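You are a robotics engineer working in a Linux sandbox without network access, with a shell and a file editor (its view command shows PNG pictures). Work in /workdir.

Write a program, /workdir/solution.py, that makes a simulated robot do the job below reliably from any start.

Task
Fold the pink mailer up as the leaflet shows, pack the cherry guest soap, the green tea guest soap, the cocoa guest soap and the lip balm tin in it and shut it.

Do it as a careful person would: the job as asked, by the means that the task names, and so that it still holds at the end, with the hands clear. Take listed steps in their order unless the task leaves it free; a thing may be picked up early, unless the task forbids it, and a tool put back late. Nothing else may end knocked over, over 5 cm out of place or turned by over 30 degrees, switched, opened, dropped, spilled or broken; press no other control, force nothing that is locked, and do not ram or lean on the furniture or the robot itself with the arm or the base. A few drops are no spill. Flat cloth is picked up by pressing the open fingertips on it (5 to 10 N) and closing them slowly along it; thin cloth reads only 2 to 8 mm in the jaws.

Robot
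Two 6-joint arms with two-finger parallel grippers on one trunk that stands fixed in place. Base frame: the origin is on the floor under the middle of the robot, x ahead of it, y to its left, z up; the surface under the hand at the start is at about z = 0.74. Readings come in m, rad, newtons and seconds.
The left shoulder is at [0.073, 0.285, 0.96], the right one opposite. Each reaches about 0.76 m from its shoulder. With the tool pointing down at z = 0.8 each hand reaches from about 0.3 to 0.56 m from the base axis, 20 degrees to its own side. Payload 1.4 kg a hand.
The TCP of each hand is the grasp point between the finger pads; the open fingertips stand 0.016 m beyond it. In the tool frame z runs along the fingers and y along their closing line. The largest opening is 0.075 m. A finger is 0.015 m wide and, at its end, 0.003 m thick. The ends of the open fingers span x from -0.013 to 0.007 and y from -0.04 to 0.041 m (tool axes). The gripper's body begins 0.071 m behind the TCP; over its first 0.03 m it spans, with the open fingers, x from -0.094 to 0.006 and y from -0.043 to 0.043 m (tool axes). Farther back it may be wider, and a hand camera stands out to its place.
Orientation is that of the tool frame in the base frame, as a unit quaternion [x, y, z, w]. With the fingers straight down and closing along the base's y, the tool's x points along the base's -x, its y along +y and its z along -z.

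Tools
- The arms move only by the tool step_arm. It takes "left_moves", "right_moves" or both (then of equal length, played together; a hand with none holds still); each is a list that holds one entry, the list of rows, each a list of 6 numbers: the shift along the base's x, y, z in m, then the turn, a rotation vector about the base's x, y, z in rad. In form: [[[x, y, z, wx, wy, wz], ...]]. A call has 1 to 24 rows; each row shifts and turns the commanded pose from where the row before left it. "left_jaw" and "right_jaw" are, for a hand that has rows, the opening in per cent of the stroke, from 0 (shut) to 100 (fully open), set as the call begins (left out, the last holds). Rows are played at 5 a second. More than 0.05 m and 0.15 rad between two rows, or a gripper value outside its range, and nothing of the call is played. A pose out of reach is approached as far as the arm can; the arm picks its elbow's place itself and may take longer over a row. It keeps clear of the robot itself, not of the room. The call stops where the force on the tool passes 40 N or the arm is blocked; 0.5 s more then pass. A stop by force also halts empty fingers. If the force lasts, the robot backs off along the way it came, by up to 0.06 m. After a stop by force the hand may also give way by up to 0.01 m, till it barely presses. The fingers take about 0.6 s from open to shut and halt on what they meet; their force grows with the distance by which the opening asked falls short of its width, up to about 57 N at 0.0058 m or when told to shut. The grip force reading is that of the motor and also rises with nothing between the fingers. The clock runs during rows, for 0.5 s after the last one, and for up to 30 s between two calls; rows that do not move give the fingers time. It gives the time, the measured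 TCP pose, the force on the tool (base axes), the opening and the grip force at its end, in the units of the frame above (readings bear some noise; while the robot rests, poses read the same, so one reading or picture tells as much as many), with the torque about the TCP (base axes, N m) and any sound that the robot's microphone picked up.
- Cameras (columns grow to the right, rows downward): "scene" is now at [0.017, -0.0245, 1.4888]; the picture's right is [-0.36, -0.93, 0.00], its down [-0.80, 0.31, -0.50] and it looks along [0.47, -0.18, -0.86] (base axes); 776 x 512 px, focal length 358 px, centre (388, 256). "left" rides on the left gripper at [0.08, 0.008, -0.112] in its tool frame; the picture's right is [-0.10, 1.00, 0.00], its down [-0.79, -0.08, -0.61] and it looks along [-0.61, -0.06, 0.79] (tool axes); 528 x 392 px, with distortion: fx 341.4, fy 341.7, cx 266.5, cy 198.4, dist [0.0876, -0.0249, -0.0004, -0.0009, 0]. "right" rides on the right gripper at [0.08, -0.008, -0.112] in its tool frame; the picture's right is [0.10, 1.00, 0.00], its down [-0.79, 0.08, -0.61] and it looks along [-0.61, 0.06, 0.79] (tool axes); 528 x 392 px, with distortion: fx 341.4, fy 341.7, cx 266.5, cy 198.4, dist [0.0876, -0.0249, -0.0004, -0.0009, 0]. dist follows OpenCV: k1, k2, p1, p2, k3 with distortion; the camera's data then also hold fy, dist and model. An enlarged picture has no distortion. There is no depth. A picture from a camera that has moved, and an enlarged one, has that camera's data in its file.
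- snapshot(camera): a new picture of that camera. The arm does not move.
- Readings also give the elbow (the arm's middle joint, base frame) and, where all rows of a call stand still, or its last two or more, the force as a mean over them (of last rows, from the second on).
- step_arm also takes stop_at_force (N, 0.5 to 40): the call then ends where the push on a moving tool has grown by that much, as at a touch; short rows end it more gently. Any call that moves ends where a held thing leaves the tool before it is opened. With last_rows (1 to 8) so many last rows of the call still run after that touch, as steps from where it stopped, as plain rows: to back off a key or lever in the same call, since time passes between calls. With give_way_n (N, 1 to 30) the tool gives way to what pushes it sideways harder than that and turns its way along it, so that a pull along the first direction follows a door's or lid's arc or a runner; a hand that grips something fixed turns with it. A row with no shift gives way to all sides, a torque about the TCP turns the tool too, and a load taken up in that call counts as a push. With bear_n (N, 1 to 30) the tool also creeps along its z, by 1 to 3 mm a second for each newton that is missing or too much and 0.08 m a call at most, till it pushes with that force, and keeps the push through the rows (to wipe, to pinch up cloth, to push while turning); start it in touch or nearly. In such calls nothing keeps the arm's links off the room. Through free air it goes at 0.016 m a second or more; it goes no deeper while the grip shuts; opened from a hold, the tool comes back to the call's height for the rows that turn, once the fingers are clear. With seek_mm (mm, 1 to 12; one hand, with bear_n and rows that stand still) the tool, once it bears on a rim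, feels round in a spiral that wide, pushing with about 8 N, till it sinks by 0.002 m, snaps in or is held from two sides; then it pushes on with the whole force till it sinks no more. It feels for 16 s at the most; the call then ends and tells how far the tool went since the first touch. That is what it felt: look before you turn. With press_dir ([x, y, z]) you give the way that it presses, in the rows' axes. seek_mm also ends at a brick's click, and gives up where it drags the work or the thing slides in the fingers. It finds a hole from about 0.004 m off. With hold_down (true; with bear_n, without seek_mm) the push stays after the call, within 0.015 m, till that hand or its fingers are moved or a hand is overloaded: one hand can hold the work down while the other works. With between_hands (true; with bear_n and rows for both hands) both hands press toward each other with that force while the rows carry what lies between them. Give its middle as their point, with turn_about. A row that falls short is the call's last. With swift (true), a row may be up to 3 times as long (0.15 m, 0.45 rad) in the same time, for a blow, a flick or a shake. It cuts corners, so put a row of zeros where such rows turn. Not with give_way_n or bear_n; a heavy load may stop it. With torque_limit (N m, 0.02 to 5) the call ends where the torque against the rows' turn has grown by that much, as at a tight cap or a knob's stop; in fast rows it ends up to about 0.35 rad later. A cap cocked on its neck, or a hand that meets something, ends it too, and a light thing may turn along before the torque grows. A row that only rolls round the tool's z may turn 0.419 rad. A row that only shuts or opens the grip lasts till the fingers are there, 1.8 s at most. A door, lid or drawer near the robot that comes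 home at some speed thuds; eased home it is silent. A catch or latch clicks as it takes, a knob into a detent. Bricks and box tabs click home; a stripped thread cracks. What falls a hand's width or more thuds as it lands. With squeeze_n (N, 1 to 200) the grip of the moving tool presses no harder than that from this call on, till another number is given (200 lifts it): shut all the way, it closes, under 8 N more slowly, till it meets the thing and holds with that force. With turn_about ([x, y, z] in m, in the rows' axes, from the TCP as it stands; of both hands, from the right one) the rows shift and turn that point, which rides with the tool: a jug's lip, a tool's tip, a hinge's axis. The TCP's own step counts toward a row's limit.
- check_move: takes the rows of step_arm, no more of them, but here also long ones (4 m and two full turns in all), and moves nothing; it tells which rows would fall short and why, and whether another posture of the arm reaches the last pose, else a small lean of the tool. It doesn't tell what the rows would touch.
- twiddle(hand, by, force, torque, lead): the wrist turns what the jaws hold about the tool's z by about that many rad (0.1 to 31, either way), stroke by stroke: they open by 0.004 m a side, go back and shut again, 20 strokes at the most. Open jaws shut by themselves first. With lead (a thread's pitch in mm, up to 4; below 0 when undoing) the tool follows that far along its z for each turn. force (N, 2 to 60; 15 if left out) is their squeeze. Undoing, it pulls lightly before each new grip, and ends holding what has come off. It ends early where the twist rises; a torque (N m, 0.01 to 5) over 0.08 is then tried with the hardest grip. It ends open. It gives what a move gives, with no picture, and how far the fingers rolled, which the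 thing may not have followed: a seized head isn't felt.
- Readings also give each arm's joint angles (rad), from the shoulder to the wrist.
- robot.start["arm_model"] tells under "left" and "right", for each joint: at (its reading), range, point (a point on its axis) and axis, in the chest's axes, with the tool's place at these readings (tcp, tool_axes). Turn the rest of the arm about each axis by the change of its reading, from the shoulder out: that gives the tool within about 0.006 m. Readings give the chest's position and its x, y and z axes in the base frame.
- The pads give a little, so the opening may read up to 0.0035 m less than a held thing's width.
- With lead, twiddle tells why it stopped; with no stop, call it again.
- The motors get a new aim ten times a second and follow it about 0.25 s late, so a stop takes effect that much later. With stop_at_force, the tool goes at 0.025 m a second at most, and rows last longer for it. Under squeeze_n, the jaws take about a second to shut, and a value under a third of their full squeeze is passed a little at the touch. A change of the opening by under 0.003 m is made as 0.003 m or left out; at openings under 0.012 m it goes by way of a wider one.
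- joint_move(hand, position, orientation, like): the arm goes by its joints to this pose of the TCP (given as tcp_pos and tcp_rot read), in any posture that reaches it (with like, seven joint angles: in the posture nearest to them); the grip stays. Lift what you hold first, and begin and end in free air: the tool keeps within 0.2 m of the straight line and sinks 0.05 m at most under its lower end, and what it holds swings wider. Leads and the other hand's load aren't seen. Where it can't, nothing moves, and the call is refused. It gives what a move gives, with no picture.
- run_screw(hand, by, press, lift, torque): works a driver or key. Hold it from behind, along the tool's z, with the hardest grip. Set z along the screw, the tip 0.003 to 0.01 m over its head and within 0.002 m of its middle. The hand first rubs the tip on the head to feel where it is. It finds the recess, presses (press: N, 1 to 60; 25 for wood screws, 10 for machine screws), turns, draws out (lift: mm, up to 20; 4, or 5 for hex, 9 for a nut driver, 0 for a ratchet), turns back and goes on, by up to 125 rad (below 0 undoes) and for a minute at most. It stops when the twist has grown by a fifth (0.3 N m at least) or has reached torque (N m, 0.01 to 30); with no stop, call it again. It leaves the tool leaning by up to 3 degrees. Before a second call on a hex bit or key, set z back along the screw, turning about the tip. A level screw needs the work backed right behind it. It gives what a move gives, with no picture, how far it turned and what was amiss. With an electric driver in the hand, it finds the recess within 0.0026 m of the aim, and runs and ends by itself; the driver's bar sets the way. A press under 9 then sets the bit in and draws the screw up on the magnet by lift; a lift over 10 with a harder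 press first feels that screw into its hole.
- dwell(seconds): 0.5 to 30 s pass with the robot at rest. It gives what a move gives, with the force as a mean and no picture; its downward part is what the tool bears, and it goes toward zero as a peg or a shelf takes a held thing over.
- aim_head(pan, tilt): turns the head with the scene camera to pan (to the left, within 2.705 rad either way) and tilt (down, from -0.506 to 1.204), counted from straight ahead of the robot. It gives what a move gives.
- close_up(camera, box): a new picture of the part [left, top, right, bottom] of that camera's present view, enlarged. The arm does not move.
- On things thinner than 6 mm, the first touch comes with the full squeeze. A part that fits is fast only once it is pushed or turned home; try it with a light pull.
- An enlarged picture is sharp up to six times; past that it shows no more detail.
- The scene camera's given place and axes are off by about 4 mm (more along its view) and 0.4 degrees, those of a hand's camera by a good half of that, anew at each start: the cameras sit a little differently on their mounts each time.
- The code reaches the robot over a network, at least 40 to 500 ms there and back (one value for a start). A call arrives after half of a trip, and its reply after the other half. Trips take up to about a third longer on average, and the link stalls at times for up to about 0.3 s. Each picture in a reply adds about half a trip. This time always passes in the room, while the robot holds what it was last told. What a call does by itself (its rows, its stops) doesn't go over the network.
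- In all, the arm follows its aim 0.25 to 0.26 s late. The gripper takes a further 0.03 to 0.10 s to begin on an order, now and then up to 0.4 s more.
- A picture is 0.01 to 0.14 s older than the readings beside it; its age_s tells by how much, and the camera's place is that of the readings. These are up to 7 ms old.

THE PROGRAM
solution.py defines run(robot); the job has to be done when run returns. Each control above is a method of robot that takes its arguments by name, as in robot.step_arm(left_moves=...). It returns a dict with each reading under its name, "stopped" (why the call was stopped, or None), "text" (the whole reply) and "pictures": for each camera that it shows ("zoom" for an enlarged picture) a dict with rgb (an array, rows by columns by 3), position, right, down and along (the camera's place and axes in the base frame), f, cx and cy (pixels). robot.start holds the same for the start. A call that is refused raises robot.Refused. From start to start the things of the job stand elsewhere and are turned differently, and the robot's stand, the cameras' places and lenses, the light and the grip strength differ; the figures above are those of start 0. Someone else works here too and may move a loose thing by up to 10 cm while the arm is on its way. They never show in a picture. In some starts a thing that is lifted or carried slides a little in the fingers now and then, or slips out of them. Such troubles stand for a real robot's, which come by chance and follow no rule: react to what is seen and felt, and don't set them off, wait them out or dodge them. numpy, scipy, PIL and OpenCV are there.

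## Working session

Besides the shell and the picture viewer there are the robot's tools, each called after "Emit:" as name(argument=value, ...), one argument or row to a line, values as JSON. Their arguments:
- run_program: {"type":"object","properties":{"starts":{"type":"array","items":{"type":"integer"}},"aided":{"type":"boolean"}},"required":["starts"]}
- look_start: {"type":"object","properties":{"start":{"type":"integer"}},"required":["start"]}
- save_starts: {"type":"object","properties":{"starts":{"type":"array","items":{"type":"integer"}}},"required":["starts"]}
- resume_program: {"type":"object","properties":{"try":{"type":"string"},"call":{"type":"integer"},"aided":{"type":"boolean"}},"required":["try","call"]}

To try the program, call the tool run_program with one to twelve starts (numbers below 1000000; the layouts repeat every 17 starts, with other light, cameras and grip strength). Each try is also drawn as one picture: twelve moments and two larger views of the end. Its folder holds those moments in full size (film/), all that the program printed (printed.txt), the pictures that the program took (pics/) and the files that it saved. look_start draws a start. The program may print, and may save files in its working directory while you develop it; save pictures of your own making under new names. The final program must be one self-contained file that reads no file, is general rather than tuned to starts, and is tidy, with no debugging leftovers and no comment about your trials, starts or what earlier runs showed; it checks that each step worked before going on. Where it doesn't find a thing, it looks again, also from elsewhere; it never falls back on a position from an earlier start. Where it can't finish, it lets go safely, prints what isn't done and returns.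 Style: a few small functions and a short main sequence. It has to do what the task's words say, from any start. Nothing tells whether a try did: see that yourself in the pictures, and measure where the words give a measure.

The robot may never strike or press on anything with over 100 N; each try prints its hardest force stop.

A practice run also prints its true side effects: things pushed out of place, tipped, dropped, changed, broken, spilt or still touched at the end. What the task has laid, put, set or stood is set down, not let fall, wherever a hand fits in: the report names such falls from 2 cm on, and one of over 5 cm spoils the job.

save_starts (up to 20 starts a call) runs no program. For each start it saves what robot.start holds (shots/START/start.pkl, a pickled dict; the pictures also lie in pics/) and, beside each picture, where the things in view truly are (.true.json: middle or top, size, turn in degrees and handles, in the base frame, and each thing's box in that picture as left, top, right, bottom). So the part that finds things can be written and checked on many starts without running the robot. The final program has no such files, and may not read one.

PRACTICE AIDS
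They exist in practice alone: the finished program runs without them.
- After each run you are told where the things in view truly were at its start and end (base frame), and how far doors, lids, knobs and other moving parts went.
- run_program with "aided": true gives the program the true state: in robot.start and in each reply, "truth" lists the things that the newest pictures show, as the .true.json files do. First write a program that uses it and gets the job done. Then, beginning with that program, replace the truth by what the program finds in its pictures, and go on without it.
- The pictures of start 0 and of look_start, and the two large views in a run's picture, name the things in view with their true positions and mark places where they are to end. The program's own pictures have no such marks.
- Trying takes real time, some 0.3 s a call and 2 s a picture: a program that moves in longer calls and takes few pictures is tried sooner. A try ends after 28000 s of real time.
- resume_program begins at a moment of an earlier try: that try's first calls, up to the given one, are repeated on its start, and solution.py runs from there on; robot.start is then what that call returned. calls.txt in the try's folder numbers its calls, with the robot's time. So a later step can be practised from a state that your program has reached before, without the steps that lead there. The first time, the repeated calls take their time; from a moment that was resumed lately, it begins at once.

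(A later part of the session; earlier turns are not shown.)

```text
truly, parts that move: pink mailer right inner wall turns from 90 (shut) to 0 (open) degrees: 0 at the start, -3.7 to 106.6 on the way, 89.5 at the end; pink mailer right front ear turns from 90 (shut) to 0 (open) degrees: -0 at the start, -0 to 157.5 on the way, 89.6 at the end; pink mailer right wall top turns from 90 (shut) to 0 (open) degrees: 0 at the start, -3.2 to 98.5 on the way, 89.9 at the end; pink mailer right outer wall turns from 90 (shut) to 0 (open) degrees: 0 at the start, 0 to 90.4 on the way, 89.6 at the end; pink mailer left inner wall turns from 90 (shut) to 0 (open) degrees: 0 at the start, 0 to 104.9 on the way, 88.8 at the end; pink mailer front wall turns from 90 (shut) to 0 (open) degrees: 0 at the start, 0 to 89.8 on the way, 89.2 at the end; pink mailer right back ear turns from 90 (shut) to 0 (open) degrees: 0 at the start, -7.1 to 165.6 on the way, 89.6 at the end; pink mailer back wall turns from 90 (shut) to 0 (open) degrees: -0 at the start, -0 to 120.7 on the way, 91.2 at the end

start 241: the program ran to its end; ended at 991 s after 502 calls; force stops 0; side effects: none; picture: runs/168_start241/film.png
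truly, at the start (base frame, m): pink mailer middle [0.432, -0.198, 0.741], turned -74.0 degrees; cherry guest soap middle [0.451, 0.137, 0.757], turned -116.0 degrees; pink mailer inside top [0.436, -0.197, 0.743], turned -74.0 degrees; green tea guest soap middle [0.541, 0.094, 0.757], turned -116.0 degrees; cocoa guest soap middle [0.371, -0.5, 0.757], turned -90.0 degrees; lip balm tin middle [0.471, -0.5, 0.757], turned -90.0 degrees; pink mailer left inner wall middle [0.376, -0.001, 0.741], turned to 0.0 degrees (shut 90.0, open 0.0); pink mailer left front ear middle [0.306, -0.1, 0.741], turned to -0.0 degrees (shut 90.0, open 0.0); pink mailer left wall top middle [0.385, -0.034, 0.741], turned to 0.0 degrees (shut 90.0, open 0.0); pink mailer left outer wall middle [0.395, -0.068, 0.741], turned to 0.0 degrees (shut 90.0, open 0.0); pink mailer front wall middle [0.34, -0.224, 0.741], turned to 0.0 degrees (shut 90.0, open 0.0); pink mailer left back ear middle [0.487, -0.048, 0.741], turned to 0.0 degrees (shut 90.0, open 0.0); pink mailer right front ear middle [0.376, -0.347, 0.741], turned to -0.0 degrees (shut 90.0, open 0.0); order board middle [0.496, 0.116, 0.744], turned -116.0 degrees; pink mailer right outer wall middle [0.469, -0.328, 0.741], turned to 0.0 degrees (shut 90.0, open 0.0); pink mailer right wall top middle [0.478, -0.361, 0.741], turned to 0.0 degrees (shut 90.0, open 0.0)
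truly, at the end (base frame, m): pink mailer middle [0.381, -0.061, 0.741], turned -101.0 degrees; cherry guest soap middle [0.424, -0.016, 0.752], turned 164.0 degrees; pink mailer inside top [0.385, -0.062, 0.743], turned -101.0 degrees; green tea guest soap middle [0.367, -0.047, 0.752], turned 164.0 degrees; sample board middle [0.421, -0.5, 0.744], turned -90.0 degrees; pink mailer right wall top middle [0.362, -0.16, 0.805], turned to 90.2 degrees (shut 90.0, open 0.0); pink mailer right outer wall middle [0.361, -0.163, 0.773], turned to 89.6 degrees (shut 90.0, open 0.0); pink mailer right inner wall middle [0.363, -0.156, 0.773], turned to 89.2 degrees (shut 90.0, open 0.0); pink mailer right lid wing middle [0.363, -0.152, 0.779], turned to 89.1 degrees (shut 90.0, open 0.0); pink mailer right back ear middle [0.396, -0.166, 0.771], turned to 89.6 degrees (shut 90.0, open 0.0); pink mailer left front ear middle [0.365, 0.044, 0.772], turned to 89.6 degrees (shut 90.0, open 0.0); pink mailer left wall top middle [0.4, 0.037, 0.804], turned to 90.7 degrees (shut 90.0, open 0.0); order board middle [0.496, 0.116, 0.744], turned -116.0 degrees; pink mailer left outer wall middle [0.401, 0.04, 0.773], turned to 89.6 degrees (shut 90.0, open 0.0); pink mailer left inner wall middle [0.4, 0.033, 0.773], turned to 88.6 degrees (shut 90.0, open 0.0); pink mailer left lid wing middle [0.399, 0.03, 0.779], turned to 89.1 degrees (shut 90.0, open 0.0)
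truly, parts that move: pink mailer left inner wall turns from 90 (shut) to 0 (open) degrees: 0 at the start, -2.6 to 107.6 on the way, 88.6 at the end; pink mailer left front ear turns from 90 (shut) to 0 (open) degrees: -0 at the start, -0 to 158.1 on the way, 89.6 at the end; pink mailer left wall top turns from 90 (shut) to 0 (open) degrees: 0 at the start, -2.9 to 98.3 on the way, 90.7 at the end; pink mailer left outer wall turns from 90 (shut) to 0 (open) degrees: 0 at the start, 0 to 90.5 on the way, 89.6 at the end; pink mailer front wall turns from 90 (shut) to 0 (open) degrees: 0 at the start, 0 to 91.8 on the way, 89.2 at the end; pink mailer left back ear turns from 90 (shut) to 0 (open) degrees: 0 at the start, -0.8 to 163.3 on the way, 89.6 at the end; pink mailer right front ear turns from 90 (shut) to 0 (open) degrees: -0 at the start, -0 to 156 on the way, 89.6 at the end; pink mailer right outer wall turns from 90 (shut) to 0 (open) degrees: 0 at the start, 0 to 90.4 on the way, 89.6 at the end
Trouble: the lip balm tin has slipped out.

start 206: the program ran to its end; ended at 860 s after 489 calls; force stops 0; side effects: none; picture: runs/168_start206/film.png
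truly, at the start (base frame, m): pink mailer middle [0.305, -0.045, 0.741], turned -108.0 degrees; cherry guest soap middle [0.33, 0.339, 0.757], turned -121.0 degrees; pink mailer inside top [0.308, -0.046, 0.743], turned -108.0 degrees; green tea guest soap middle [0.415, 0.287, 0.757], turned -121.0 degrees; cocoa guest soap middle [0.363, -0.349, 0.757], turned 130.0 degrees; pink mailer right back ear middle [0.355, -0.196, 0.741], turned to 0.0 degrees (shut 90.0, open 0.0); pink mailer left outer wall middle [0.345, 0.084, 0.741], turned to 0.0 degrees (shut 90.0, open 0.0); pink mailer left wall top middle [0.356, 0.117, 0.741], turned to 0.0 degrees (shut 90.0, open 0.0); pink mailer left inner wall middle [0.366, 0.15, 0.741], turned to 0.0 degrees (shut 90.0, open 0.0); pink mailer left front ear middle [0.254, 0.107, 0.741], turned to -0.0 degrees (shut 90.0, open 0.0); pink mailer right outer wall middle [0.264, -0.173, 0.741], turned to 0.0 degrees (shut 90.0, open 0.0); pink mailer back wall middle [0.396, -0.074, 0.741], turned to -0.0 degrees (shut 90.0, open 0.0); pink mailer right lid wing middle [0.451, -0.212, 0.741], turned to 0.0 degrees (shut 90.0, open 0.0); pink mailer right wall top middle [0.253, -0.206, 0.741], turned to 0.0 degrees (shut 90.0, open 0.0); pink mailer left back ear middle [0.433, 0.049, 0.741], turned to 0.0 degrees (shut 90.0, open 0.0); pink mailer right inner wall middle [0.243, -0.239, 0.741], turned to 0.0 degrees (shut 90.0, open 0.0)
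truly, at the end (base frame, m): pink mailer middle [0.331, -0.014, 0.741], turned -86.0 degrees; cherry guest soap middle [0.361, 0.038, 0.752], turned -171.0 degrees; pink mailer inside top [0.335, -0.014, 0.743], turned -86.0 degrees; green tea guest soap middle [0.309, -0.004, 0.752], turned -177.0 degrees; order board middle [0.372, 0.313, 0.744], turned -121.0 degrees; sample board middle [0.325, -0.381, 0.744], turned 130.0 degrees; pink mailer left wall top middle [0.324, 0.086, 0.805], turned to 86.7 degrees (shut 90.0, open 0.0); pink mailer left outer wall middle [0.323, 0.089, 0.773], turned to 89.6 degrees (shut 90.0, open 0.0); pink mailer left front ear middle [0.288, 0.083, 0.772], turned to 89.6 degrees (shut 90.0, open 0.0); pink mailer left inner wall middle [0.324, 0.082, 0.774], turned to 92.6 degrees (shut 90.0, open 0.0); pink mailer left back ear middle [0.358, 0.088, 0.771], turned to 89.6 degrees (shut 90.0, open 0.0); pink mailer left lid wing middle [0.324, 0.078, 0.779], turned to 89.1 degrees (shut 90.0, open 0.0); pink mailer right wall top middle [0.338, -0.114, 0.804], turned to 90.5 degrees (shut 90.0, open 0.0); pink mailer right front ear middle [0.302, -0.116, 0.772], turned to 89.6 degrees (shut 90.0, open 0.0); pink mailer right outer wall middle [0.338, -0.117, 0.773], turned to 89.6 degrees (shut 90.0, open 0.0); pink mailer right inner wall middle [0.338, -0.11, 0.773], turned to 88.9 degrees (shut 90.0, open 0.0)
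truly, parts that move: pink mailer right back ear turns from 90 (shut) to 0 (open) degrees: 0 at the start, -6.2 to 158.7 on the way, 89.6 at the end; pink mailer left outer wall turns from 90 (shut) to 0 (open) degrees: 0 at the start, 0 to 90.4 on the way, 89.6 at the end; pink mailer left wall top turns from 90 (shut) to 0 (open) degrees: 0 at the start, 0 to 87.1 on the way, 86.7 at the end; pink mailer left inner wall turns from 90 (shut) to 0 (open) degrees: 0 at the start, 0 to 112.8 on the way, 92.6 at the end; pink mailer left front ear turns from 90 (shut) to 0 (open) degrees: -0 at the start, -0 to 157.6 on the way, 89.6 at the end; pink mailer right outer wall turns from 90 (shut) to 0 (open) degrees: 0 at the start, 0 to 90.4 on the way, 89.6 at the end; pink mailer back wall turns from 90 (shut) to 0 (open) degrees: -0 at the start, -0 to 119.3 on the way, 91.2 at the end; pink mailer right lid wing turns from 90 (shut) to 0 (open) degrees: 0 at the start, 0 to 147.4 on the way, 89.1 at the end

start 221: the program ran to its end; ended at 755 s after 458 calls; force stops 0; side effects: none; picture: runs/168_start221/film.png
truly, at the start (base frame, m): pink mailer middle [0.461, -0.183, 0.741], turned -96.0 degrees; cherry guest soap middle [0.39, 0.135, 0.757], turned -88.0 degrees; pink mailer inside top [0.465, -0.183, 0.743], turned -96.0 degrees; green tea guest soap middle [0.489, 0.139, 0.757], turned -88.0 degrees; cocoa guest soap middle [0.352, -0.506, 0.757], turned -110.0 degrees; lip balm tin middle [0.446, -0.54, 0.757], turned -110.0 degrees; pink mailer right front ear middle [0.354, -0.301, 0.741], turned to -0.0 degrees (shut 90.0, open 0.0); pink mailer left front ear middle [0.38, -0.045, 0.741], turned to -0.0 degrees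 (shut 90.0, open 0.0); pink mailer front wall middle [0.366, -0.173, 0.741], turned to 0.0 degrees (shut 90.0, open 0.0); pink mailer right outer wall middle [0.448, -0.317, 0.741], turned to 0.0 degrees (shut 90.0, open 0.0); pink mailer right wall top middle [0.444, -0.352, 0.741], turned to 0.0 degrees (shut 90.0, open 0.0); pink mailer right inner wall middle [0.441, -0.386, 0.741], turned to 0.0 degrees (shut 90.0, open 0.0); pink mailer left outer wall middle [0.474, -0.048, 0.741], turned to 0.0 degrees (shut 90.0, open 0.0); pink mailer left wall top middle [0.478, -0.014, 0.741], turned to 0.0 degrees (shut 90.0, open 0.0); pink mailer left inner wall middle [0.481, 0.021, 0.741], turned to 0.0 degrees (shut 90.0, open 0.0); order board middle [0.439, 0.137, 0.744], turned -88.0 degrees
truly, at the end (base frame, m): pink mailer middle [0.375, -0.069, 0.741], turned -107.0 degrees; cherry guest soap middle [0.421, -0.03, 0.752], turned 161.0 degrees; pink mailer inside top [0.379, -0.07, 0.743], turned -107.0 degrees; green tea guest soap middle [0.367, -0.055, 0.752], turned 167.0 degrees; sample board middle [0.399, -0.523, 0.744], turned -110.0 degrees; pink mailer right wall top middle [0.346, -0.165, 0.805], turned to 89.8 degrees (shut 90.0, open 0.0); pink mailer right outer wall middle [0.345, -0.168, 0.773], turned to 89.6 degrees (shut 90.0, open 0.0); pink mailer right back ear middle [0.379, -0.175, 0.771], turned to 89.6 degrees (shut 90.0, open 0.0); pink mailer right inner wall middle [0.347, -0.161, 0.774], turned to 89.6 degrees (shut 90.0, open 0.0); pink mailer right lid wing middle [0.348, -0.157, 0.779], turned to 89.1 degrees (shut 90.0, open 0.0); pink mailer right front ear middle [0.312, -0.154, 0.772], turned to 89.6 degrees (shut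 90.0, open 0.0); order board middle [0.439, 0.137, 0.744], turned -88.0 degrees; pink mailer left front ear middle [0.371, 0.037, 0.772], turned to 89.6 degrees (shut 90.0, open 0.0); pink mailer left wall top middle [0.405, 0.027, 0.805], turned to 89.8 degrees (shut 90.0, open 0.0); pink mailer left outer wall middle [0.406, 0.03, 0.773], turned to 89.6 degrees (shut 90.0, open 0.0); pink mailer lid middle [0.376, -0.069, 0.802], turned to 90.9 degrees (shut 90.0, open 0.0)
truly, parts that move: pink mailer right front ear turns from 90 (shut) to 0 (open) degrees: -0 at the start, -0 to 157.8 on the way, 89.6 at the end; pink mailer left front ear turns from 90 (shut) to 0 (open) degrees: -0 at the start, -0 to 152.9 on the way, 89.6 at the end; pink mailer front wall turns from 90 (shut) to 0 (open) degrees: 0 at the start, 0 to 90 on the way, 89.2 at the end; pink mailer right outer wall turns from 90 (shut) to 0 (open) degrees: 0 at the start, 0 to 90.4 on the way, 89.6 at the end; pink mailer right wall top turns from 90 (shut) to 0 (open) degrees: 0 at the start, 0 to 98.7 on the way, 89.8 at the end; pink mailer right inner wall turns from 90 (shut) to 0 (open) degrees: 0 at the start, 0 to 104.7 on the way, 89.6 at the end; pink mailer left outer wall turns from 90 (shut) to 0 (open) degrees: 0 at the start, 0 to 90.4 on the way, 89.6 at the end; pink mailer left wall top turns from 90 (shut) to 0 (open) degrees: 0 at the start, -1.7 to 91.3 on the way, 89.8 at the end

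start 222: the program ran to its end; ended at 768 s after 467 calls; force stops 0; side effects: none; picture: runs/168_start222/film.png
truly, at the start (base frame, m): pink mailer middle [0.461, 0.047, 0.741], turned -68.0 degrees; cherry guest soap middle [0.43, 0.373, 0.757], turned -103.0 degrees; pink mailer inside top [0.465, 0.048, 0.743], turned -68.0 degrees; green tea guest soap middle [0.527, 0.349, 0.757], turned -103.0 degrees; cocoa guest soap middle [0.421, -0.3, 0.757], turned -90.0 degrees; lip balm tin middle [0.521, -0.3, 0.757], turned -90.0 degrees; pink mailer left inner wall middle [0.384, 0.236, 0.741], turned to 0.0 degrees (shut 90.0, open 0.0); pink mailer left wall top middle [0.397, 0.204, 0.741], turned to 0.0 degrees (shut 90.0, open 0.0); pink mailer left front ear middle [0.325, 0.131, 0.741], turned to -0.0 degrees (shut 90.0, open 0.0); pink mailer left outer wall middle [0.41, 0.172, 0.741], turned to 0.0 degrees (shut 90.0, open 0.0); pink mailer right front ear middle [0.422, -0.108, 0.741], turned to -0.0 degrees (shut 90.0, open 0.0); pink mailer front wall middle [0.373, 0.011, 0.741], turned to 0.0 degrees (shut 90.0, open 0.0); pink mailer left back ear middle [0.5, 0.201, 0.741], turned to 0.0 degrees (shut 90.0, open 0.0); order board middle [0.479, 0.361, 0.744], turned -103.0 degrees; pink mailer right outer wall middle [0.512, -0.078, 0.741], turned to 0.0 degrees (shut 90.0, open 0.0); pink mailer right wall top middle [0.525, -0.111, 0.741], turned to 0.0 degrees (shut 90.0, open 0.0)
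truly, at the end (base frame, m): pink mailer middle [0.394, 0.034, 0.741], turned -83.0 degrees; cherry guest soap middle [0.422, 0.088, 0.752], turned -168.0 degrees; pink mailer inside top [0.398, 0.035, 0.743], turned -83.0 degrees; green tea guest soap middle [0.373, 0.044, 0.752], turned -174.0 degrees; sample board middle [0.471, -0.3, 0.744], turned -90.0 degrees; order board middle [0.479, 0.361, 0.744], turned -103.0 degrees; pink mailer left wall top middle [0.382, 0.134, 0.805], turned to 89.0 degrees (shut 90.0, open 0.0); pink mailer right wall top middle [0.405, -0.065, 0.804], turned to 90.5 degrees (shut 90.0, open 0.0); pink mailer right front ear middle [0.37, -0.069, 0.772], turned to 89.6 degrees (shut 90.0, open 0.0); pink mailer left front ear middle [0.347, 0.13, 0.772], turned to 89.6 degrees (shut 90.0, open 0.0); pink mailer left outer wall middle [0.382, 0.137, 0.773], turned to 89.6 degrees (shut 90.0, open 0.0); pink mailer right outer wall middle [0.406, -0.069, 0.773], turned to 89.6 degrees (shut 90.0, open 0.0); pink mailer left inner wall middle [0.383, 0.13, 0.774], turned to 90.4 degrees (shut 90.0, open 0.0); pink mailer left lid wing middle [0.383, 0.126, 0.779], turned to 89.1 degrees (shut 90.0, open 0.0); pink mailer right inner wall middle [0.405, -0.062, 0.773], turned to 88.9 degrees (shut 90.0, open 0.0); pink mailer right lid wing middle [0.404, -0.058, 0.779], turned to 89.1 degrees (shut 90.0, open 0.0)
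truly, parts that move: pink mailer left inner wall turns from 90 (shut) to 0 (open) degrees: 0 at the start, -1 to 111.2 on the way, 90.4 at the end; pink mailer left wall top turns from 90 (shut) to 0 (open) degrees: 0 at the start, -1.1 to 98.4 on the way, 89 at the end; pink mailer left front ear turns from 90 (shut) to 0 (open) degrees: -0 at the start, -0 to 154.5 on the way, 89.6 at the end; pink mailer left outer wall turns from 90 (shut) to 0 (open) degrees: 0 at the start, 0 to 90.4 on the way, 89.6 at the end; pink mailer right front ear turns from 90 (shut) to 0 (open) degrees: -0 at the start, -0.1 to 152.5 on the way, 89.6 at the end; pink mailer front wall turns from 90 (shut) to 0 (open) degrees: 0 at the start, 0 to 90.1 on the way, 89.2 at the end; pink mailer left back ear turns from 90 (shut) to 0 (open) degrees: 0 at the start, -9.8 to 157.3 on the way, 89.6 at the end; pink mailer right outer wall turns from 90 (shut) to 0 (open) degrees: 0 at the start, 0 to 90.4 on the way, 89.6 at the end

start 213: the program ran to its end; ended at 878 s after 482 calls; force stops 0; side effects: none; picture: runs/168_start213/film.png
truly, at the start (base frame, m): pink mailer middle [0.384, -0.077, 0.741], turned -68.0 degrees; cherry guest soap middle [0.445, 0.204, 0.757], turned -92.0 degrees; pink mailer inside top [0.388, -0.076, 0.743], turned -68.0 degrees; green tea guest soap middle [0.545, 0.201, 0.757], turned -92.0 degrees; cocoa guest soap middle [0.438, -0.454, 0.757], turned -63.0 degrees; lip balm tin middle [0.528, -0.41, 0.757], turned -63.0 degrees; pink mailer left front ear middle [0.249, 0.007, 0.741], turned to -0.0 degrees (shut 90.0, open 0.0); pink mailer left outer wall middle [0.334, 0.048, 0.741], turned to 0.0 degrees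 (shut 90.0, open 0.0); pink mailer left wall top middle [0.321, 0.081, 0.741], turned to 0.0 degrees (shut 90.0, open 0.0); pink mailer left inner wall middle [0.308, 0.113, 0.741], turned to 0.0 degrees (shut 90.0, open 0.0); pink mailer right front ear middle [0.344, -0.231, 0.741], turned to -0.0 degrees (shut 90.0, open 0.0); pink mailer front wall middle [0.296, -0.112, 0.741], turned to 0.0 degrees (shut 90.0, open 0.0); pink mailer left back ear middle [0.424, 0.077, 0.741], turned to 0.0 degrees (shut 90.0, open 0.0); pink mailer right outer wall middle [0.434, -0.202, 0.741], turned to 0.0 degrees (shut 90.0, open 0.0); pink mailer right wall top middle [0.447, -0.235, 0.741], turned to 0.0 degrees (shut 90.0, open 0.0); pink mailer right inner wall middle [0.46, -0.267, 0.741], turned to 0.0 degrees (shut 90.0, open 0.0)
truly, at the end (base frame, m): pink mailer middle [0.384, -0.055, 0.741], turned -109.0 degrees; cherry guest soap middle [0.434, -0.017, 0.752], turned 162.0 degrees; pink mailer inside top [0.388, -0.057, 0.743], turned -109.0 degrees; sample board middle [0.483, -0.432, 0.744], turned -63.0 degrees; pink mailer right wall top middle [0.352, -0.15, 0.805], turned to 89.8 degrees (shut 90.0, open 0.0); order board middle [0.495, 0.202, 0.744], turned -92.0 degrees; pink mailer right outer wall middle [0.351, -0.153, 0.773], turned to 89.6 degrees (shut 90.0, open 0.0); pink mailer right front ear middle [0.318, -0.139, 0.772], turned to 89.6 degrees (shut 90.0, open 0.0); pink mailer right inner wall middle [0.353, -0.147, 0.774], turned to 89.6 degrees (shut 90.0, open 0.0); pink mailer right lid wing middle [0.354, -0.143, 0.779], turned to 89.1 degrees (shut 90.0, open 0.0); pink mailer left front ear middle [0.383, 0.051, 0.772], turned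 to 89.6 degrees (shut 90.0, open 0.0); pink mailer left wall top middle [0.416, 0.04, 0.805], turned to 89.6 degrees (shut 90.0, open 0.0); pink mailer left outer wall middle [0.418, 0.043, 0.773], turned to 89.6 degrees (shut 90.0, open 0.0); pink mailer left inner wall middle [0.415, 0.036, 0.774], turned to 89.7 degrees (shut 90.0, open 0.0); pink mailer left lid wing middle [0.414, 0.032, 0.779], turned to 89.1 degrees (shut 90.0, open 0.0); pink mailer left back ear middle [0.449, 0.028, 0.771], turned to 89.6 degrees (shut 90.0, open 0.0)
truly, parts that move: pink mailer left front ear turns from 90 (shut) to 0 (open) degrees: -0 at the start, -0 to 156.3 on the way, 89.6 at the end; pink mailer left outer wall turns from 90 (shut) to 0 (open) degrees: 0 at the start, 0 to 90.4 on the way, 89.6 at the end; pink mailer left wall top turns from 90 (shut) to 0 (open) degrees: 0 at the start, 0 to 90.5 on the way, 89.6 at the end; pink mailer left inner wall turns from 90 (shut) to 0 (open) degrees: 0 at the start, 0 to 105.6 on the way, 89.7 at the end; pink mailer right front ear turns from 90 (shut) to 0 (open) degrees: -0 at the start, -0 to 155.4 on the way, 89.6 at the end; pink mailer front wall turns from 90 (shut) to 0 (open) degrees: 0 at the start, 0 to 90 on the way, 89.2 at the end; pink mailer left back ear turns from 90 (shut) to 0 (open) degrees: 0 at the start, -0.7 to 157 on the way, 89.6 at the end; pink mailer right outer wall turns from 90 (shut) to 0 (open) degrees: 0 at the start, 0 to 90.4 on the way, 89.6 at the end

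start 215: the program ran to its end; ended at 787 s after 441 calls; force stops 0; side effects: none; picture: runs/168_start215/film.png
truly, at the start (base frame, m): pink mailer middle [0.396, -0.042, 0.741], turned -115.0 degrees; cherry guest soap middle [0.328, 0.274, 0.757], turned -89.0 degrees; pink mailer inside top [0.4, -0.044, 0.743], turned -115.0 degrees; green tea guest soap middle [0.428, 0.276, 0.757], turned -89.0 degrees; cocoa guest soap middle [0.321, -0.35, 0.757], turned -90.0 degrees; lip balm tin middle [0.421, -0.35, 0.757], turned -90.0 degrees; pink mailer right inner wall middle [0.308, -0.227, 0.741], turned to 0.0 degrees (shut 90.0, open 0.0); pink mailer right wall top middle [0.323, -0.196, 0.741], turned to 0.0 degrees (shut 90.0, open 0.0); pink mailer right back ear middle [0.426, -0.199, 0.741], turned to 0.0 degrees (shut 90.0, open 0.0); pink mailer right outer wall middle [0.338, -0.164, 0.741], turned to 0.0 degrees (shut 90.0, open 0.0); sample board middle [0.371, -0.35, 0.744], turned -90.0 degrees; pink mailer right lid wing middle [0.519, -0.228, 0.741], turned to 0.0 degrees (shut 90.0, open 0.0); pink mailer front wall middle [0.31, -0.002, 0.741], turned to 0.0 degrees (shut 90.0, open 0.0); pink mailer right front ear middle [0.256, -0.118, 0.741], turned to -0.0 degrees (shut 90.0, open 0.0); pink mailer left front ear middle [0.366, 0.114, 0.741], turned to -0.0 degrees (shut 90.0, open 0.0); pink mailer back wall middle [0.482, -0.083, 0.741], turned to -0.0 degrees (shut 90.0, open 0.0)
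truly, at the end (base frame, m): pink mailer middle [0.385, -0.033, 0.741], turned -101.0 degrees; cherry guest soap middle [0.416, 0.01, 0.752], turned 169.0 degrees; pink mailer inside top [0.389, -0.034, 0.743], turned -101.0 degrees; green tea guest soap middle [0.365, -0.022, 0.752], turned 170.0 degrees; sample board middle [0.371, -0.35, 0.744], turned -90.0 degrees; order board middle [0.378, 0.275, 0.744], turned -89.0 degrees; pink mailer right wall top middle [0.366, -0.132, 0.805], turned to 90.3 degrees (shut 90.0, open 0.0); pink mailer right outer wall middle [0.366, -0.135, 0.773], turned to 89.6 degrees (shut 90.0, open 0.0); pink mailer left wall top middle [0.404, 0.065, 0.804], turned to 90.7 degrees (shut 90.0, open 0.0); pink mailer right front ear middle [0.331, -0.125, 0.772], turned to 89.6 degrees (shut 90.0, open 0.0); pink mailer left front ear middle [0.368, 0.072, 0.772], turned to 89.6 degrees (shut 90.0, open 0.0); pink mailer right inner wall middle [0.367, -0.128, 0.773], turned to 89.1 degrees (shut 90.0, open 0.0); pink mailer right back ear middle [0.401, -0.138, 0.771], turned to 89.6 degrees (shut 90.0, open 0.0); pink mailer right lid wing middle [0.368, -0.124, 0.779], turned to 89.1 degrees (shut 90.0, open 0.0); pink mailer left outer wall middle [0.404, 0.068, 0.773], turned to 89.6 degrees (shut 90.0, open 0.0); pink mailer left inner wall middle [0.403, 0.061, 0.773], turned to 88.6 degrees (shut 90.0, open 0.0)
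truly, parts that move: pink mailer right inner wall turns from 90 (shut) to 0 (open) degrees: 0 at the start, 0 to 105.8 on the way, 89.1 at the end; pink mailer right wall top turns from 90 (shut) to 0 (open) degrees: 0 at the start, 0 to 98.3 on the way, 90.3 at the end; pink mailer right back ear turns from 90 (shut) to 0 (open) degrees: 0 at the start, -3.3 to 151 on the way, 89.6 at the end; pink mailer right outer wall turns from 90 (shut) to 0 (open) degrees: 0 at the start, 0 to 90.4 on the way, 89.6 at the end; pink mailer right lid wing turns from 90 (shut) to 0 (open) degrees: 0 at the start, 0 to 144.2 on the way, 89.1 at the end; pink mailer front wall turns from 90 (shut) to 0 (open) degrees: 0 at the start, 0 to 90.1 on the way, 89.2 at the end; pink mailer right front ear turns from 90 (shut) to 0 (open) degrees: -0 at the start, -0 to 158.6 on the way, 89.6 at the end; pink mailer left front ear turns from 90 (shut) to 0 (open) degrees: -0 at the start, -0 to 153.7 on the way, 89.6 at the end

start 216: the program ran to its end; ended at 744 s after 466 calls; force stops 0; side effects: none; picture: runs/168_start216/film.png
truly, at the start (base frame, m): pink mailer middle [0.326, 0.039, 0.741], turned -133.0 degrees; cherry guest soap middle [0.286, 0.295, 0.757], turned -73.0 degrees; pink mailer inside top [0.329, 0.037, 0.743], turned -133.0 degrees; green tea guest soap middle [0.381, 0.325, 0.757], turned -73.0 degrees; cocoa guest soap middle [0.426, -0.349, 0.757], turned 67.0 degrees; lip balm tin middle [0.334, -0.31, 0.757], turned 67.0 degrees; pink mailer front wall middle [0.256, 0.104, 0.741], turned to 0.0 degrees (shut 90.0, open 0.0); pink mailer left front ear middle [0.344, 0.198, 0.741], turned to -0.0 degrees (shut 90.0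, open 0.0); pink mailer left outer wall middle [0.418, 0.139, 0.741], turned to 0.0 degrees (shut 90.0, open 0.0); pink mailer left wall top middle [0.441, 0.164, 0.741], turned to 0.0 degrees (shut 90.0, open 0.0); pink mailer right outer wall middle [0.235, -0.06, 0.741], turned to 0.0 degrees (shut 90.0, open 0.0); pink mailer left inner wall middle [0.465, 0.19, 0.741], turned to 0.0 degrees (shut 90.0, open 0.0); pink mailer right wall top middle [0.211, -0.085, 0.741], turned to 0.0 degrees (shut 90.0, open 0.0); pink mailer right back ear middle [0.308, -0.119, 0.741], turned to 0.0 degrees (shut 90.0, open 0.0); pink mailer right inner wall middle [0.188, -0.111, 0.741], turned to 0.0 degrees (shut 90.0, open 0.0); pink mailer back wall middle [0.397, -0.025, 0.741], turned to -0.0 degrees (shut 90.0, open 0.0)
truly, at the end (base frame, m): pink mailer middle [0.375, -0.002, 0.741], turned -85.0 degrees; cherry guest soap middle [0.402, 0.044, 0.752], turned -171.0 degrees; pink mailer inside top [0.379, -0.002, 0.743], turned -85.0 degrees; green tea guest soap middle [0.351, 0.006, 0.752], turned -177.0 degrees; sample board middle [0.38, -0.33, 0.744], turned 67.0 degrees; order board middle [0.334, 0.31, 0.744], turned -73.0 degrees; pink mailer right outer wall middle [0.385, -0.105, 0.773], turned to 89.6 degrees (shut 90.0, open 0.0); pink mailer right lid wing middle [0.383, -0.094, 0.779], turned to 89.0 degrees (shut 90.0, open 0.0); pink mailer right back ear middle [0.419, -0.099, 0.771], turned to 89.6 degrees (shut 90.0, open 0.0); pink mailer left wall top middle [0.366, 0.098, 0.804], turned to 90.8 degrees (shut 90.0, open 0.0); pink mailer left outer wall middle [0.366, 0.101, 0.773], turned to 89.6 degrees (shut 90.0, open 0.0); pink mailer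 left front ear middle [0.331, 0.094, 0.772], turned to 89.6 degrees (shut 90.0, open 0.0); pink mailer left inner wall middle [0.367, 0.094, 0.773], turned to 88.5 degrees (shut 90.0, open 0.0); pink mailer left lid wing middle [0.367, 0.09, 0.779], turned to 89.1 degrees (shut 90.0, open 0.0); pink mailer left back ear middle [0.401, 0.101, 0.771], turned to 89.6 degrees (shut 90.0, open 0.0); pink mailer front wall middle [0.311, -0.008, 0.773], turned to 89.2 degrees (shut 90.0, open 0.0)
truly, parts that move: pink mailer front wall turns from 90 (shut) to 0 (open) degrees: 0 at the start, 0 to 92.1 on the way, 89.2 at the end; pink mailer left front ear turns from 90 (shut) to 0 (open) degrees: -0 at the start, -0 to 156.2 on the way, 89.6 at the end; pink mailer left outer wall turns from 90 (shut) to 0 (open) degrees: 0 at the start, 0 to 90.4 on the way, 89.6 at the end; pink mailer left wall top turns from 90 (shut) to 0 (open) degrees: 0 at the start, -1.5 to 98.3 on the way, 90.8 at the end; pink mailer right outer wall turns from 90 (shut) to 0 (open) degrees: 0 at the start, 0 to 90.4 on the way, 89.6 at the end; pink mailer left inner wall turns from 90 (shut) to 0 (open) degrees: 0 at the start, -1.6 to 110.1 on the way, 88.5 at the end; pink mailer right wall top turns from 90 (shut) to 0 (open) degrees: 0 at the start, -1.5 to 98.4 on the way, 92 at the end; pink mailer right back ear turns from 90 (shut) to 0 (open) degrees: 0 at the start, -6.8 to 161.4 on the way, 89.6 at the end

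start 218: the program ran to its end; ended at 830 s after 450 calls; force stops 0; side effects: none; picture: runs/168_start218/film.png
truly, at the start (base frame, m): pink mailer middle [0.412, -0.109, 0.741], turned -109.0 degrees; cherry guest soap middle [0.509, 0.232, 0.757], turned 64.0 degrees; pink mailer inside top [0.416, -0.11, 0.743], turned -109.0 degrees; green tea guest soap middle [0.419, 0.276, 0.757], turned 64.0 degrees; cocoa guest soap middle [0.371, -0.4, 0.757], turned -90.0 degrees; lip balm tin middle [0.471, -0.4, 0.757], turned -90.0 degrees; pink mailer right outer wall middle [0.367, -0.236, 0.741], turned to 0.0 degrees (shut 90.0, open 0.0); pink mailer right front ear middle [0.28, -0.199, 0.741], turned to -0.0 degrees (shut 90.0, open 0.0); pink mailer right wall top middle [0.356, -0.269, 0.741], turned to 0.0 degrees (shut 90.0, open 0.0); pink mailer right inner wall middle [0.344, -0.302, 0.741], turned to 0.0 degrees (shut 90.0, open 0.0); pink mailer front wall middle [0.322, -0.077, 0.741], turned to 0.0 degrees (shut 90.0, open 0.0); pink mailer right back ear middle [0.458, -0.261, 0.741], turned to 0.0 degrees (shut 90.0, open 0.0); pink mailer left front ear middle [0.365, 0.044, 0.741], turned to -0.0 degrees (shut 90.0, open 0.0); pink mailer back wall middle [0.502, -0.14, 0.741], turned to -0.0 degrees (shut 90.0, open 0.0); pink mailer left outer wall middle [0.456, 0.019, 0.741], turned to 0.0 degrees (shut 90.0, open 0.0); sample board middle [0.421, -0.4, 0.744], turned -90.0 degrees
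truly, at the end (base frame, m): pink mailer middle [0.376, -0.054, 0.741], turned -101.0 degrees; cherry guest soap middle [0.414, -0.007, 0.752], turned -5.0 degrees; pink mailer inside top [0.38, -0.055, 0.743], turned -101.0 degrees; green tea guest soap middle [0.36, -0.038, 0.752], turned -10.0 degrees; sample board middle [0.421, -0.4, 0.744], turned -90.0 degrees; order board middle [0.464, 0.254, 0.744], turned 64.0 degrees; pink mailer right wall top middle [0.356, -0.152, 0.805], turned to 90.1 degrees (shut 90.0, open 0.0); pink mailer right front ear middle [0.321, -0.145, 0.772], turned to 89.6 degrees (shut 90.0, open 0.0); pink mailer right outer wall middle [0.356, -0.155, 0.773], turned to 89.6 degrees (shut 90.0, open 0.0); pink mailer right lid wing middle [0.358, -0.145, 0.779], turned to 89.1 degrees (shut 90.0, open 0.0); pink mailer right back ear middle [0.39, -0.159, 0.771], turned to 89.6 degrees (shut 90.0, open 0.0); pink mailer left wall top middle [0.395, 0.044, 0.804], turned to 90.8 degrees (shut 90.0, open 0.0); pink mailer left front ear middle [0.36, 0.051, 0.772], turned to 89.6 degrees (shut 90.0, open 0.0); pink mailer left outer wall middle [0.396, 0.048, 0.773], turned to 89.6 degrees (shut 90.0, open 0.0); pink mailer left inner wall middle [0.394, 0.041, 0.773], turned to 88.5 degrees (shut 90.0, open 0.0); pink mailer left lid wing middle [0.393, 0.037, 0.779], turned to 89.1 degrees (shut 90.0, open 0.0)
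truly, parts that move: pink mailer right outer wall turns from 90 (shut) to 0 (open) degrees: 0 at the start, 0 to 90.4 on the way, 89.6 at the end; pink mailer right front ear turns from 90 (shut) to 0 (open) degrees: -0 at the start, -0 to 155.2 on the way, 89.6 at the end; pink mailer right wall top turns from 90 (shut) to 0 (open) degrees: 0 at the start, 0 to 98.3 on the way, 90.1 at the end; pink mailer right inner wall turns from 90 (shut) to 0 (open) degrees: 0 at the start, 0 to 107.5 on the way, 89.3 at the end; pink mailer front wall turns from 90 (shut) to 0 (open) degrees: 0 at the start, 0 to 91.7 on the way, 89.2 at the end; pink mailer right back ear turns from 90 (shut) to 0 (open) degrees: 0 at the start, -4.6 to 156.2 on the way, 89.6 at the end; pink mailer left front ear turns from 90 (shut) to 0 (open) degrees: -0 at the start, -0 to 148.8 on the way, 89.6 at the end; pink mailer back wall turns from 90 (shut) to 0 (open) degrees: -0 at the start, -0 to 137.6 on the way, 91.1 at the end

start 219: the program ran to its end; ended at 808 s after 457 calls; force stops 0; side effects: none; picture: runs/168_start219/film.png
truly, at the start (base frame, m): pink mailer middle [0.446, -0.094, 0.741], turned -62.0 degrees; cherry guest soap middle [0.39, 0.283, 0.757], turned -99.0 degrees; pink mailer inside top [0.45, -0.092, 0.743], turned -62.0 degrees; green tea guest soap middle [0.488, 0.267, 0.757], turned -99.0 degrees; cocoa guest soap middle [0.371, -0.4, 0.757], turned -90.0 degrees; lip balm tin middle [0.471, -0.4, 0.757], turned -90.0 degrees; pink mailer left inner wall middle [0.35, 0.086, 0.741], turned to 0.0 degrees (shut 90.0, open 0.0); pink mailer left wall top middle [0.366, 0.056, 0.741], turned to 0.0 degrees (shut 90.0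, open 0.0); pink mailer left outer wall middle [0.382, 0.025, 0.741], turned to 0.0 degrees (shut 90.0, open 0.0); pink mailer left front ear middle [0.302, -0.025, 0.741], turned to -0.0 degrees (shut 90.0, open 0.0); pink mailer left back ear middle [0.469, 0.064, 0.741], turned to 0.0 degrees (shut 90.0, open 0.0); pink mailer right front ear middle [0.424, -0.252, 0.741], turned to -0.0 degrees (shut 90.0, open 0.0); pink mailer front wall middle [0.362, -0.139, 0.741], turned to 0.0 degrees (shut 90.0, open 0.0); order board middle [0.439, 0.275, 0.744], turned -99.0 degrees; pink mailer left lid wing middle [0.56, 0.098, 0.741], turned to 0.0 degrees (shut 90.0, open 0.0); pink mailer back wall middle [0.531, -0.049, 0.741], turned to -0.0 degrees (shut 90.0, open 0.0)
truly, at the end (base frame, m): pink mailer middle [0.382, -0.014, 0.741], turned -96.0 degrees; cherry guest soap middle [0.423, 0.038, 0.752], turned 169.0 degrees; pink mailer inside top [0.386, -0.014, 0.743], turned -96.0 degrees; green tea guest soap middle [0.365, 0.004, 0.752], turned 164.0 degrees; sample board middle [0.421, -0.4, 0.744], turned -90.0 degrees; pink mailer right wall top middle [0.37, -0.113, 0.804], turned to 91.3 degrees (shut 90.0, open 0.0); pink mailer right front ear middle [0.335, -0.109, 0.772], turned to 89.6 degrees (shut 90.0, open 0.0); pink mailer right outer wall middle [0.37, -0.117, 0.773], turned to 89.6 degrees (shut 90.0, open 0.0); pink mailer right inner wall middle [0.371, -0.109, 0.773], turned to 88.1 degrees (shut 90.0, open 0.0); pink mailer right lid wing middle [0.371, -0.105, 0.779], turned to 89.0 degrees (shut 90.0, open 0.0); order board middle [0.439, 0.275, 0.744], turned -99.0 degrees; pink mailer left front ear middle [0.357, 0.09, 0.772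], turned to 89.6 degrees (shut 90.0, open 0.0); pink mailer lid middle [0.382, -0.014, 0.802], turned to 90.9 degrees (shut 90.0, open 0.0); pink mailer left wall top middle [0.393, 0.086, 0.804], turned to 90.4 degrees (shut 90.0, open 0.0); pink mailer front wall middle [0.318, -0.006, 0.773], turned to 89.2 degrees (shut 90.0, open 0.0); pink mailer tuck flap middle [0.321, -0.007, 0.772], turned to 88.7 degrees (shut 90.0, open 0.0)
truly, parts that move: pink mailer left inner wall turns from 90 (shut) to 0 (open) degrees: 0 at the start, -0.7 to 107.2 on the way, 88.9 at the end; pink mailer left wall top turns from 90 (shut) to 0 (open) degrees: 0 at the start, 0 to 98 on the way, 90.4 at the end; pink mailer left outer wall turns from 90 (shut) to 0 (open) degrees: 0 at the start, 0 to 90.4 on the way, 89.6 at the end; pink mailer left front ear turns from 90 (shut) to 0 (open) degrees: -0 at the start, -0 to 160.8 on the way, 89.6 at the end; pink mailer left back ear turns from 90 (shut) to 0 (open) degrees: 0 at the start, -6.3 to 160.1 on the way, 89.6 at the end; pink mailer right front ear turns from 90 (shut) to 0 (open) degrees: -0 at the start, -0 to 150.3 on the way, 89.6 at the end; pink mailer front wall turns from 90 (shut) to 0 (open) degrees: 0 at the start, 0 to 89.4 on the way, 89.2 at the end; pink mailer left lid wing turns from 90 (shut) to 0 (open) degrees: 0 at the start, 0 to 141.6 on the way, 89.1 at the end
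```

```bash
cd /workdir; cat sum.sh; bash sum.sh 168 | cut -c1-330; grep -c leant runs/168_*/log.txt runs/168_*/survey.txt | grep -v ':0'; for R in runs/168_start*; do echo "$R $(grep -B40 '=== .* prop_walls' $R/log.txt | grep -E 'hold_box/press_down|  place' | tail -2 | cut -c1-62 | tr '\n' ' ')"; done
```

```text
# summary of a run number: stops, failures and last lines
for d in runs/$1_start*; do echo "## $d: $(grep -c . $d/log.txt) lines, $(grep '^===' $d/log.txt | tail -1)"; grep -E 'STOP|FAIL|CHECK|RETRY' $d/log.txt | grep -v 'left the tool' | cut -c1-${2:-200}; done
## runs/168_start206: 381 lines, === 489 END t=859 real=1638
## runs/168_start213: 386 lines, === 482 END t=878 real=1712
## runs/168_start215: 347 lines, === 441 END t=787 real=1572
## runs/168_start216: 362 lines, === 466 END t=744 real=1460
## runs/168_start218: 353 lines, === 450 END t=830 real=1640
## runs/168_start219: 360 lines, === 457 END t=808 real=1626
## runs/168_start221: 361 lines, === 458 END t=755 real=1485
## runs/168_start222: 372 lines, === 467 END t=768 real=1558
## runs/168_start227: 413 lines, === 513 END t=840 real=1644
## runs/168_start229: 392 lines, === 491 END t=792 real=1572
RETRY Trouble: the left hand is held up by the other arm. attempt close_box shut_lid arrive travel require
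## runs/168_start234: 380 lines, === 475 END t=804 real=1587
   STOPPED r q[-15 49 86 72 -47 94] aim[-16 50 84 73 -46 94] l q[33 35 124 -14 -31 -98] aim[33 37 127 -2 -28 -96] ["left joints allow a turn about the tool's z of", "right joints allow a turn about th
138 stand_walls/raise_back_wall r[101 98 108]P[0 0 0] rbe=-1 B=78 L=1 M[456 -93 -44 1] STOP stopped in row 7 (left hand): the arm was blocked; the commanded pose is now the measured one
   STOPPED l q[33 35 125 -14 -31 -98] aim[33 37 127 -4 -29 -96] r q[-15 50 85 73 -47 94] aim[-16 50 84 73 -46 94] ["left joints allow a turn about the tool's z of", "right joints allow a turn about th
139 stand_walls/raise_back_wall l[-81 50 34]P[0 0 0]w2.7/52 r[103 99 108]P[0 0 0]  STOP stopped in row 3 (left hand): the arm was blocked; the commanded pose is now the measured one
## runs/168_start241: 398 lines, === 502 END t=990 real=1808
   STOPPED r q[-15 40 84 68 -36 -75] aim[-15 40 83 67 -37 -76] l q[52 39 121 -24 -13 -75] aim[52 41 123 -13 -13 -72] ["left joints allow a turn about the tool's z of", "right joints allow a turn about
142 stand_walls/raise_back_wall r[96 101 97]P[0 0 0] F=47 B=79 rbe=-1 rw=2 L=1 M[425 -164 -32 1] STOP stopped in row 6 (left hand): the arm was blocked; the commanded pose is now the measured one
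RETRY Trouble: the lip balm tin has slipped out. attempt pack_goods pack require
runs/168_start206    place r [417 -7 -43] -> [327 -22 -1] 16.3 [24 28 11 99] [43 155 hold_box/press_down l[-63 40 30]P[-1 0 -9]w2.2/60  M[330 - 
runs/168_start213    place r [427 -95 -50] -> [367 -140 -8] 14.3 [14 60 11 99] [ 149 hold_box/press_down l[-58 32 41]P[-1 -0 -10]w2.6/58  
runs/168_start215    place r [431 -22 -35] -> [401 -37 7] 19.4 [26 106 11 99] [4 118 hold_box/press_down l[-58 27 42]P[-1 -0 -12]w2.5/59  
runs/168_start216    place r [413 26 -39] -> [368 -4 3] 34.6 [35 77 11 99] [44 1 147 hold_box/press_down l[-59 32 50]P[-1 -0 -11]w2.4/57  
runs/168_start218    place r [490 -49 -46] -> [415 -94 -4] 11.5 [30 103 11 99] [ 131 hold_box/press_down l[-61 24 40]P[-1 -1 -11]w2.6/59  M[422 
runs/168_start219    place l [489 -113 32] -> [444 -23 -4] 8.1 [15 140 11 99] [2 132 hold_box/press_down r[-60 27 43]P[-1 -1 -11]w2.6/51  
runs/168_start221    place r [416 -159 -34] -> [371 -174 -4] 7.5 [14 59 11 99] [ 134 hold_box/press_down l[-57 37 43]P[-1 -0 -11]w2.5/57  
runs/168_start222    place l [486 32 34] -> [426 47 -2] 2.9 [30 114 11 99] [27 1 131 hold_box/press_down r[-58 34 44]P[-1 -0 -11]w2.5/53  
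runs/168_start227    place r [459 -141 -32] -> [384 -171 -2] 11.4 [15 71 11 99]  180 hold_box/press_down l[-58 28 42]P[-1 0 -9]w2.5/59  
runs/168_start229    place r [413 -73 -45] -> [368 -88 -3] 20.0 [22 68 11 99] [4 150 hold_box/press_down l[-63 29 42]P[-1 -0 -11]w2.6/52  
runs/168_start234    place r [467 -94 -44] -> [377 -169 -2] 6.4 [16 67 11 99] [2 151 hold_box/press_down l[-57 39 41]P[-1 -0 -10]w2.7/52  
runs/168_start241    place r [426 -162 -32] -> [381 -177 -2] 10.3 [15 65 11 99]  153 hold_box/press_down l[-60 23 32]P[-1 1 -11]w2.0/48 F=89 
```

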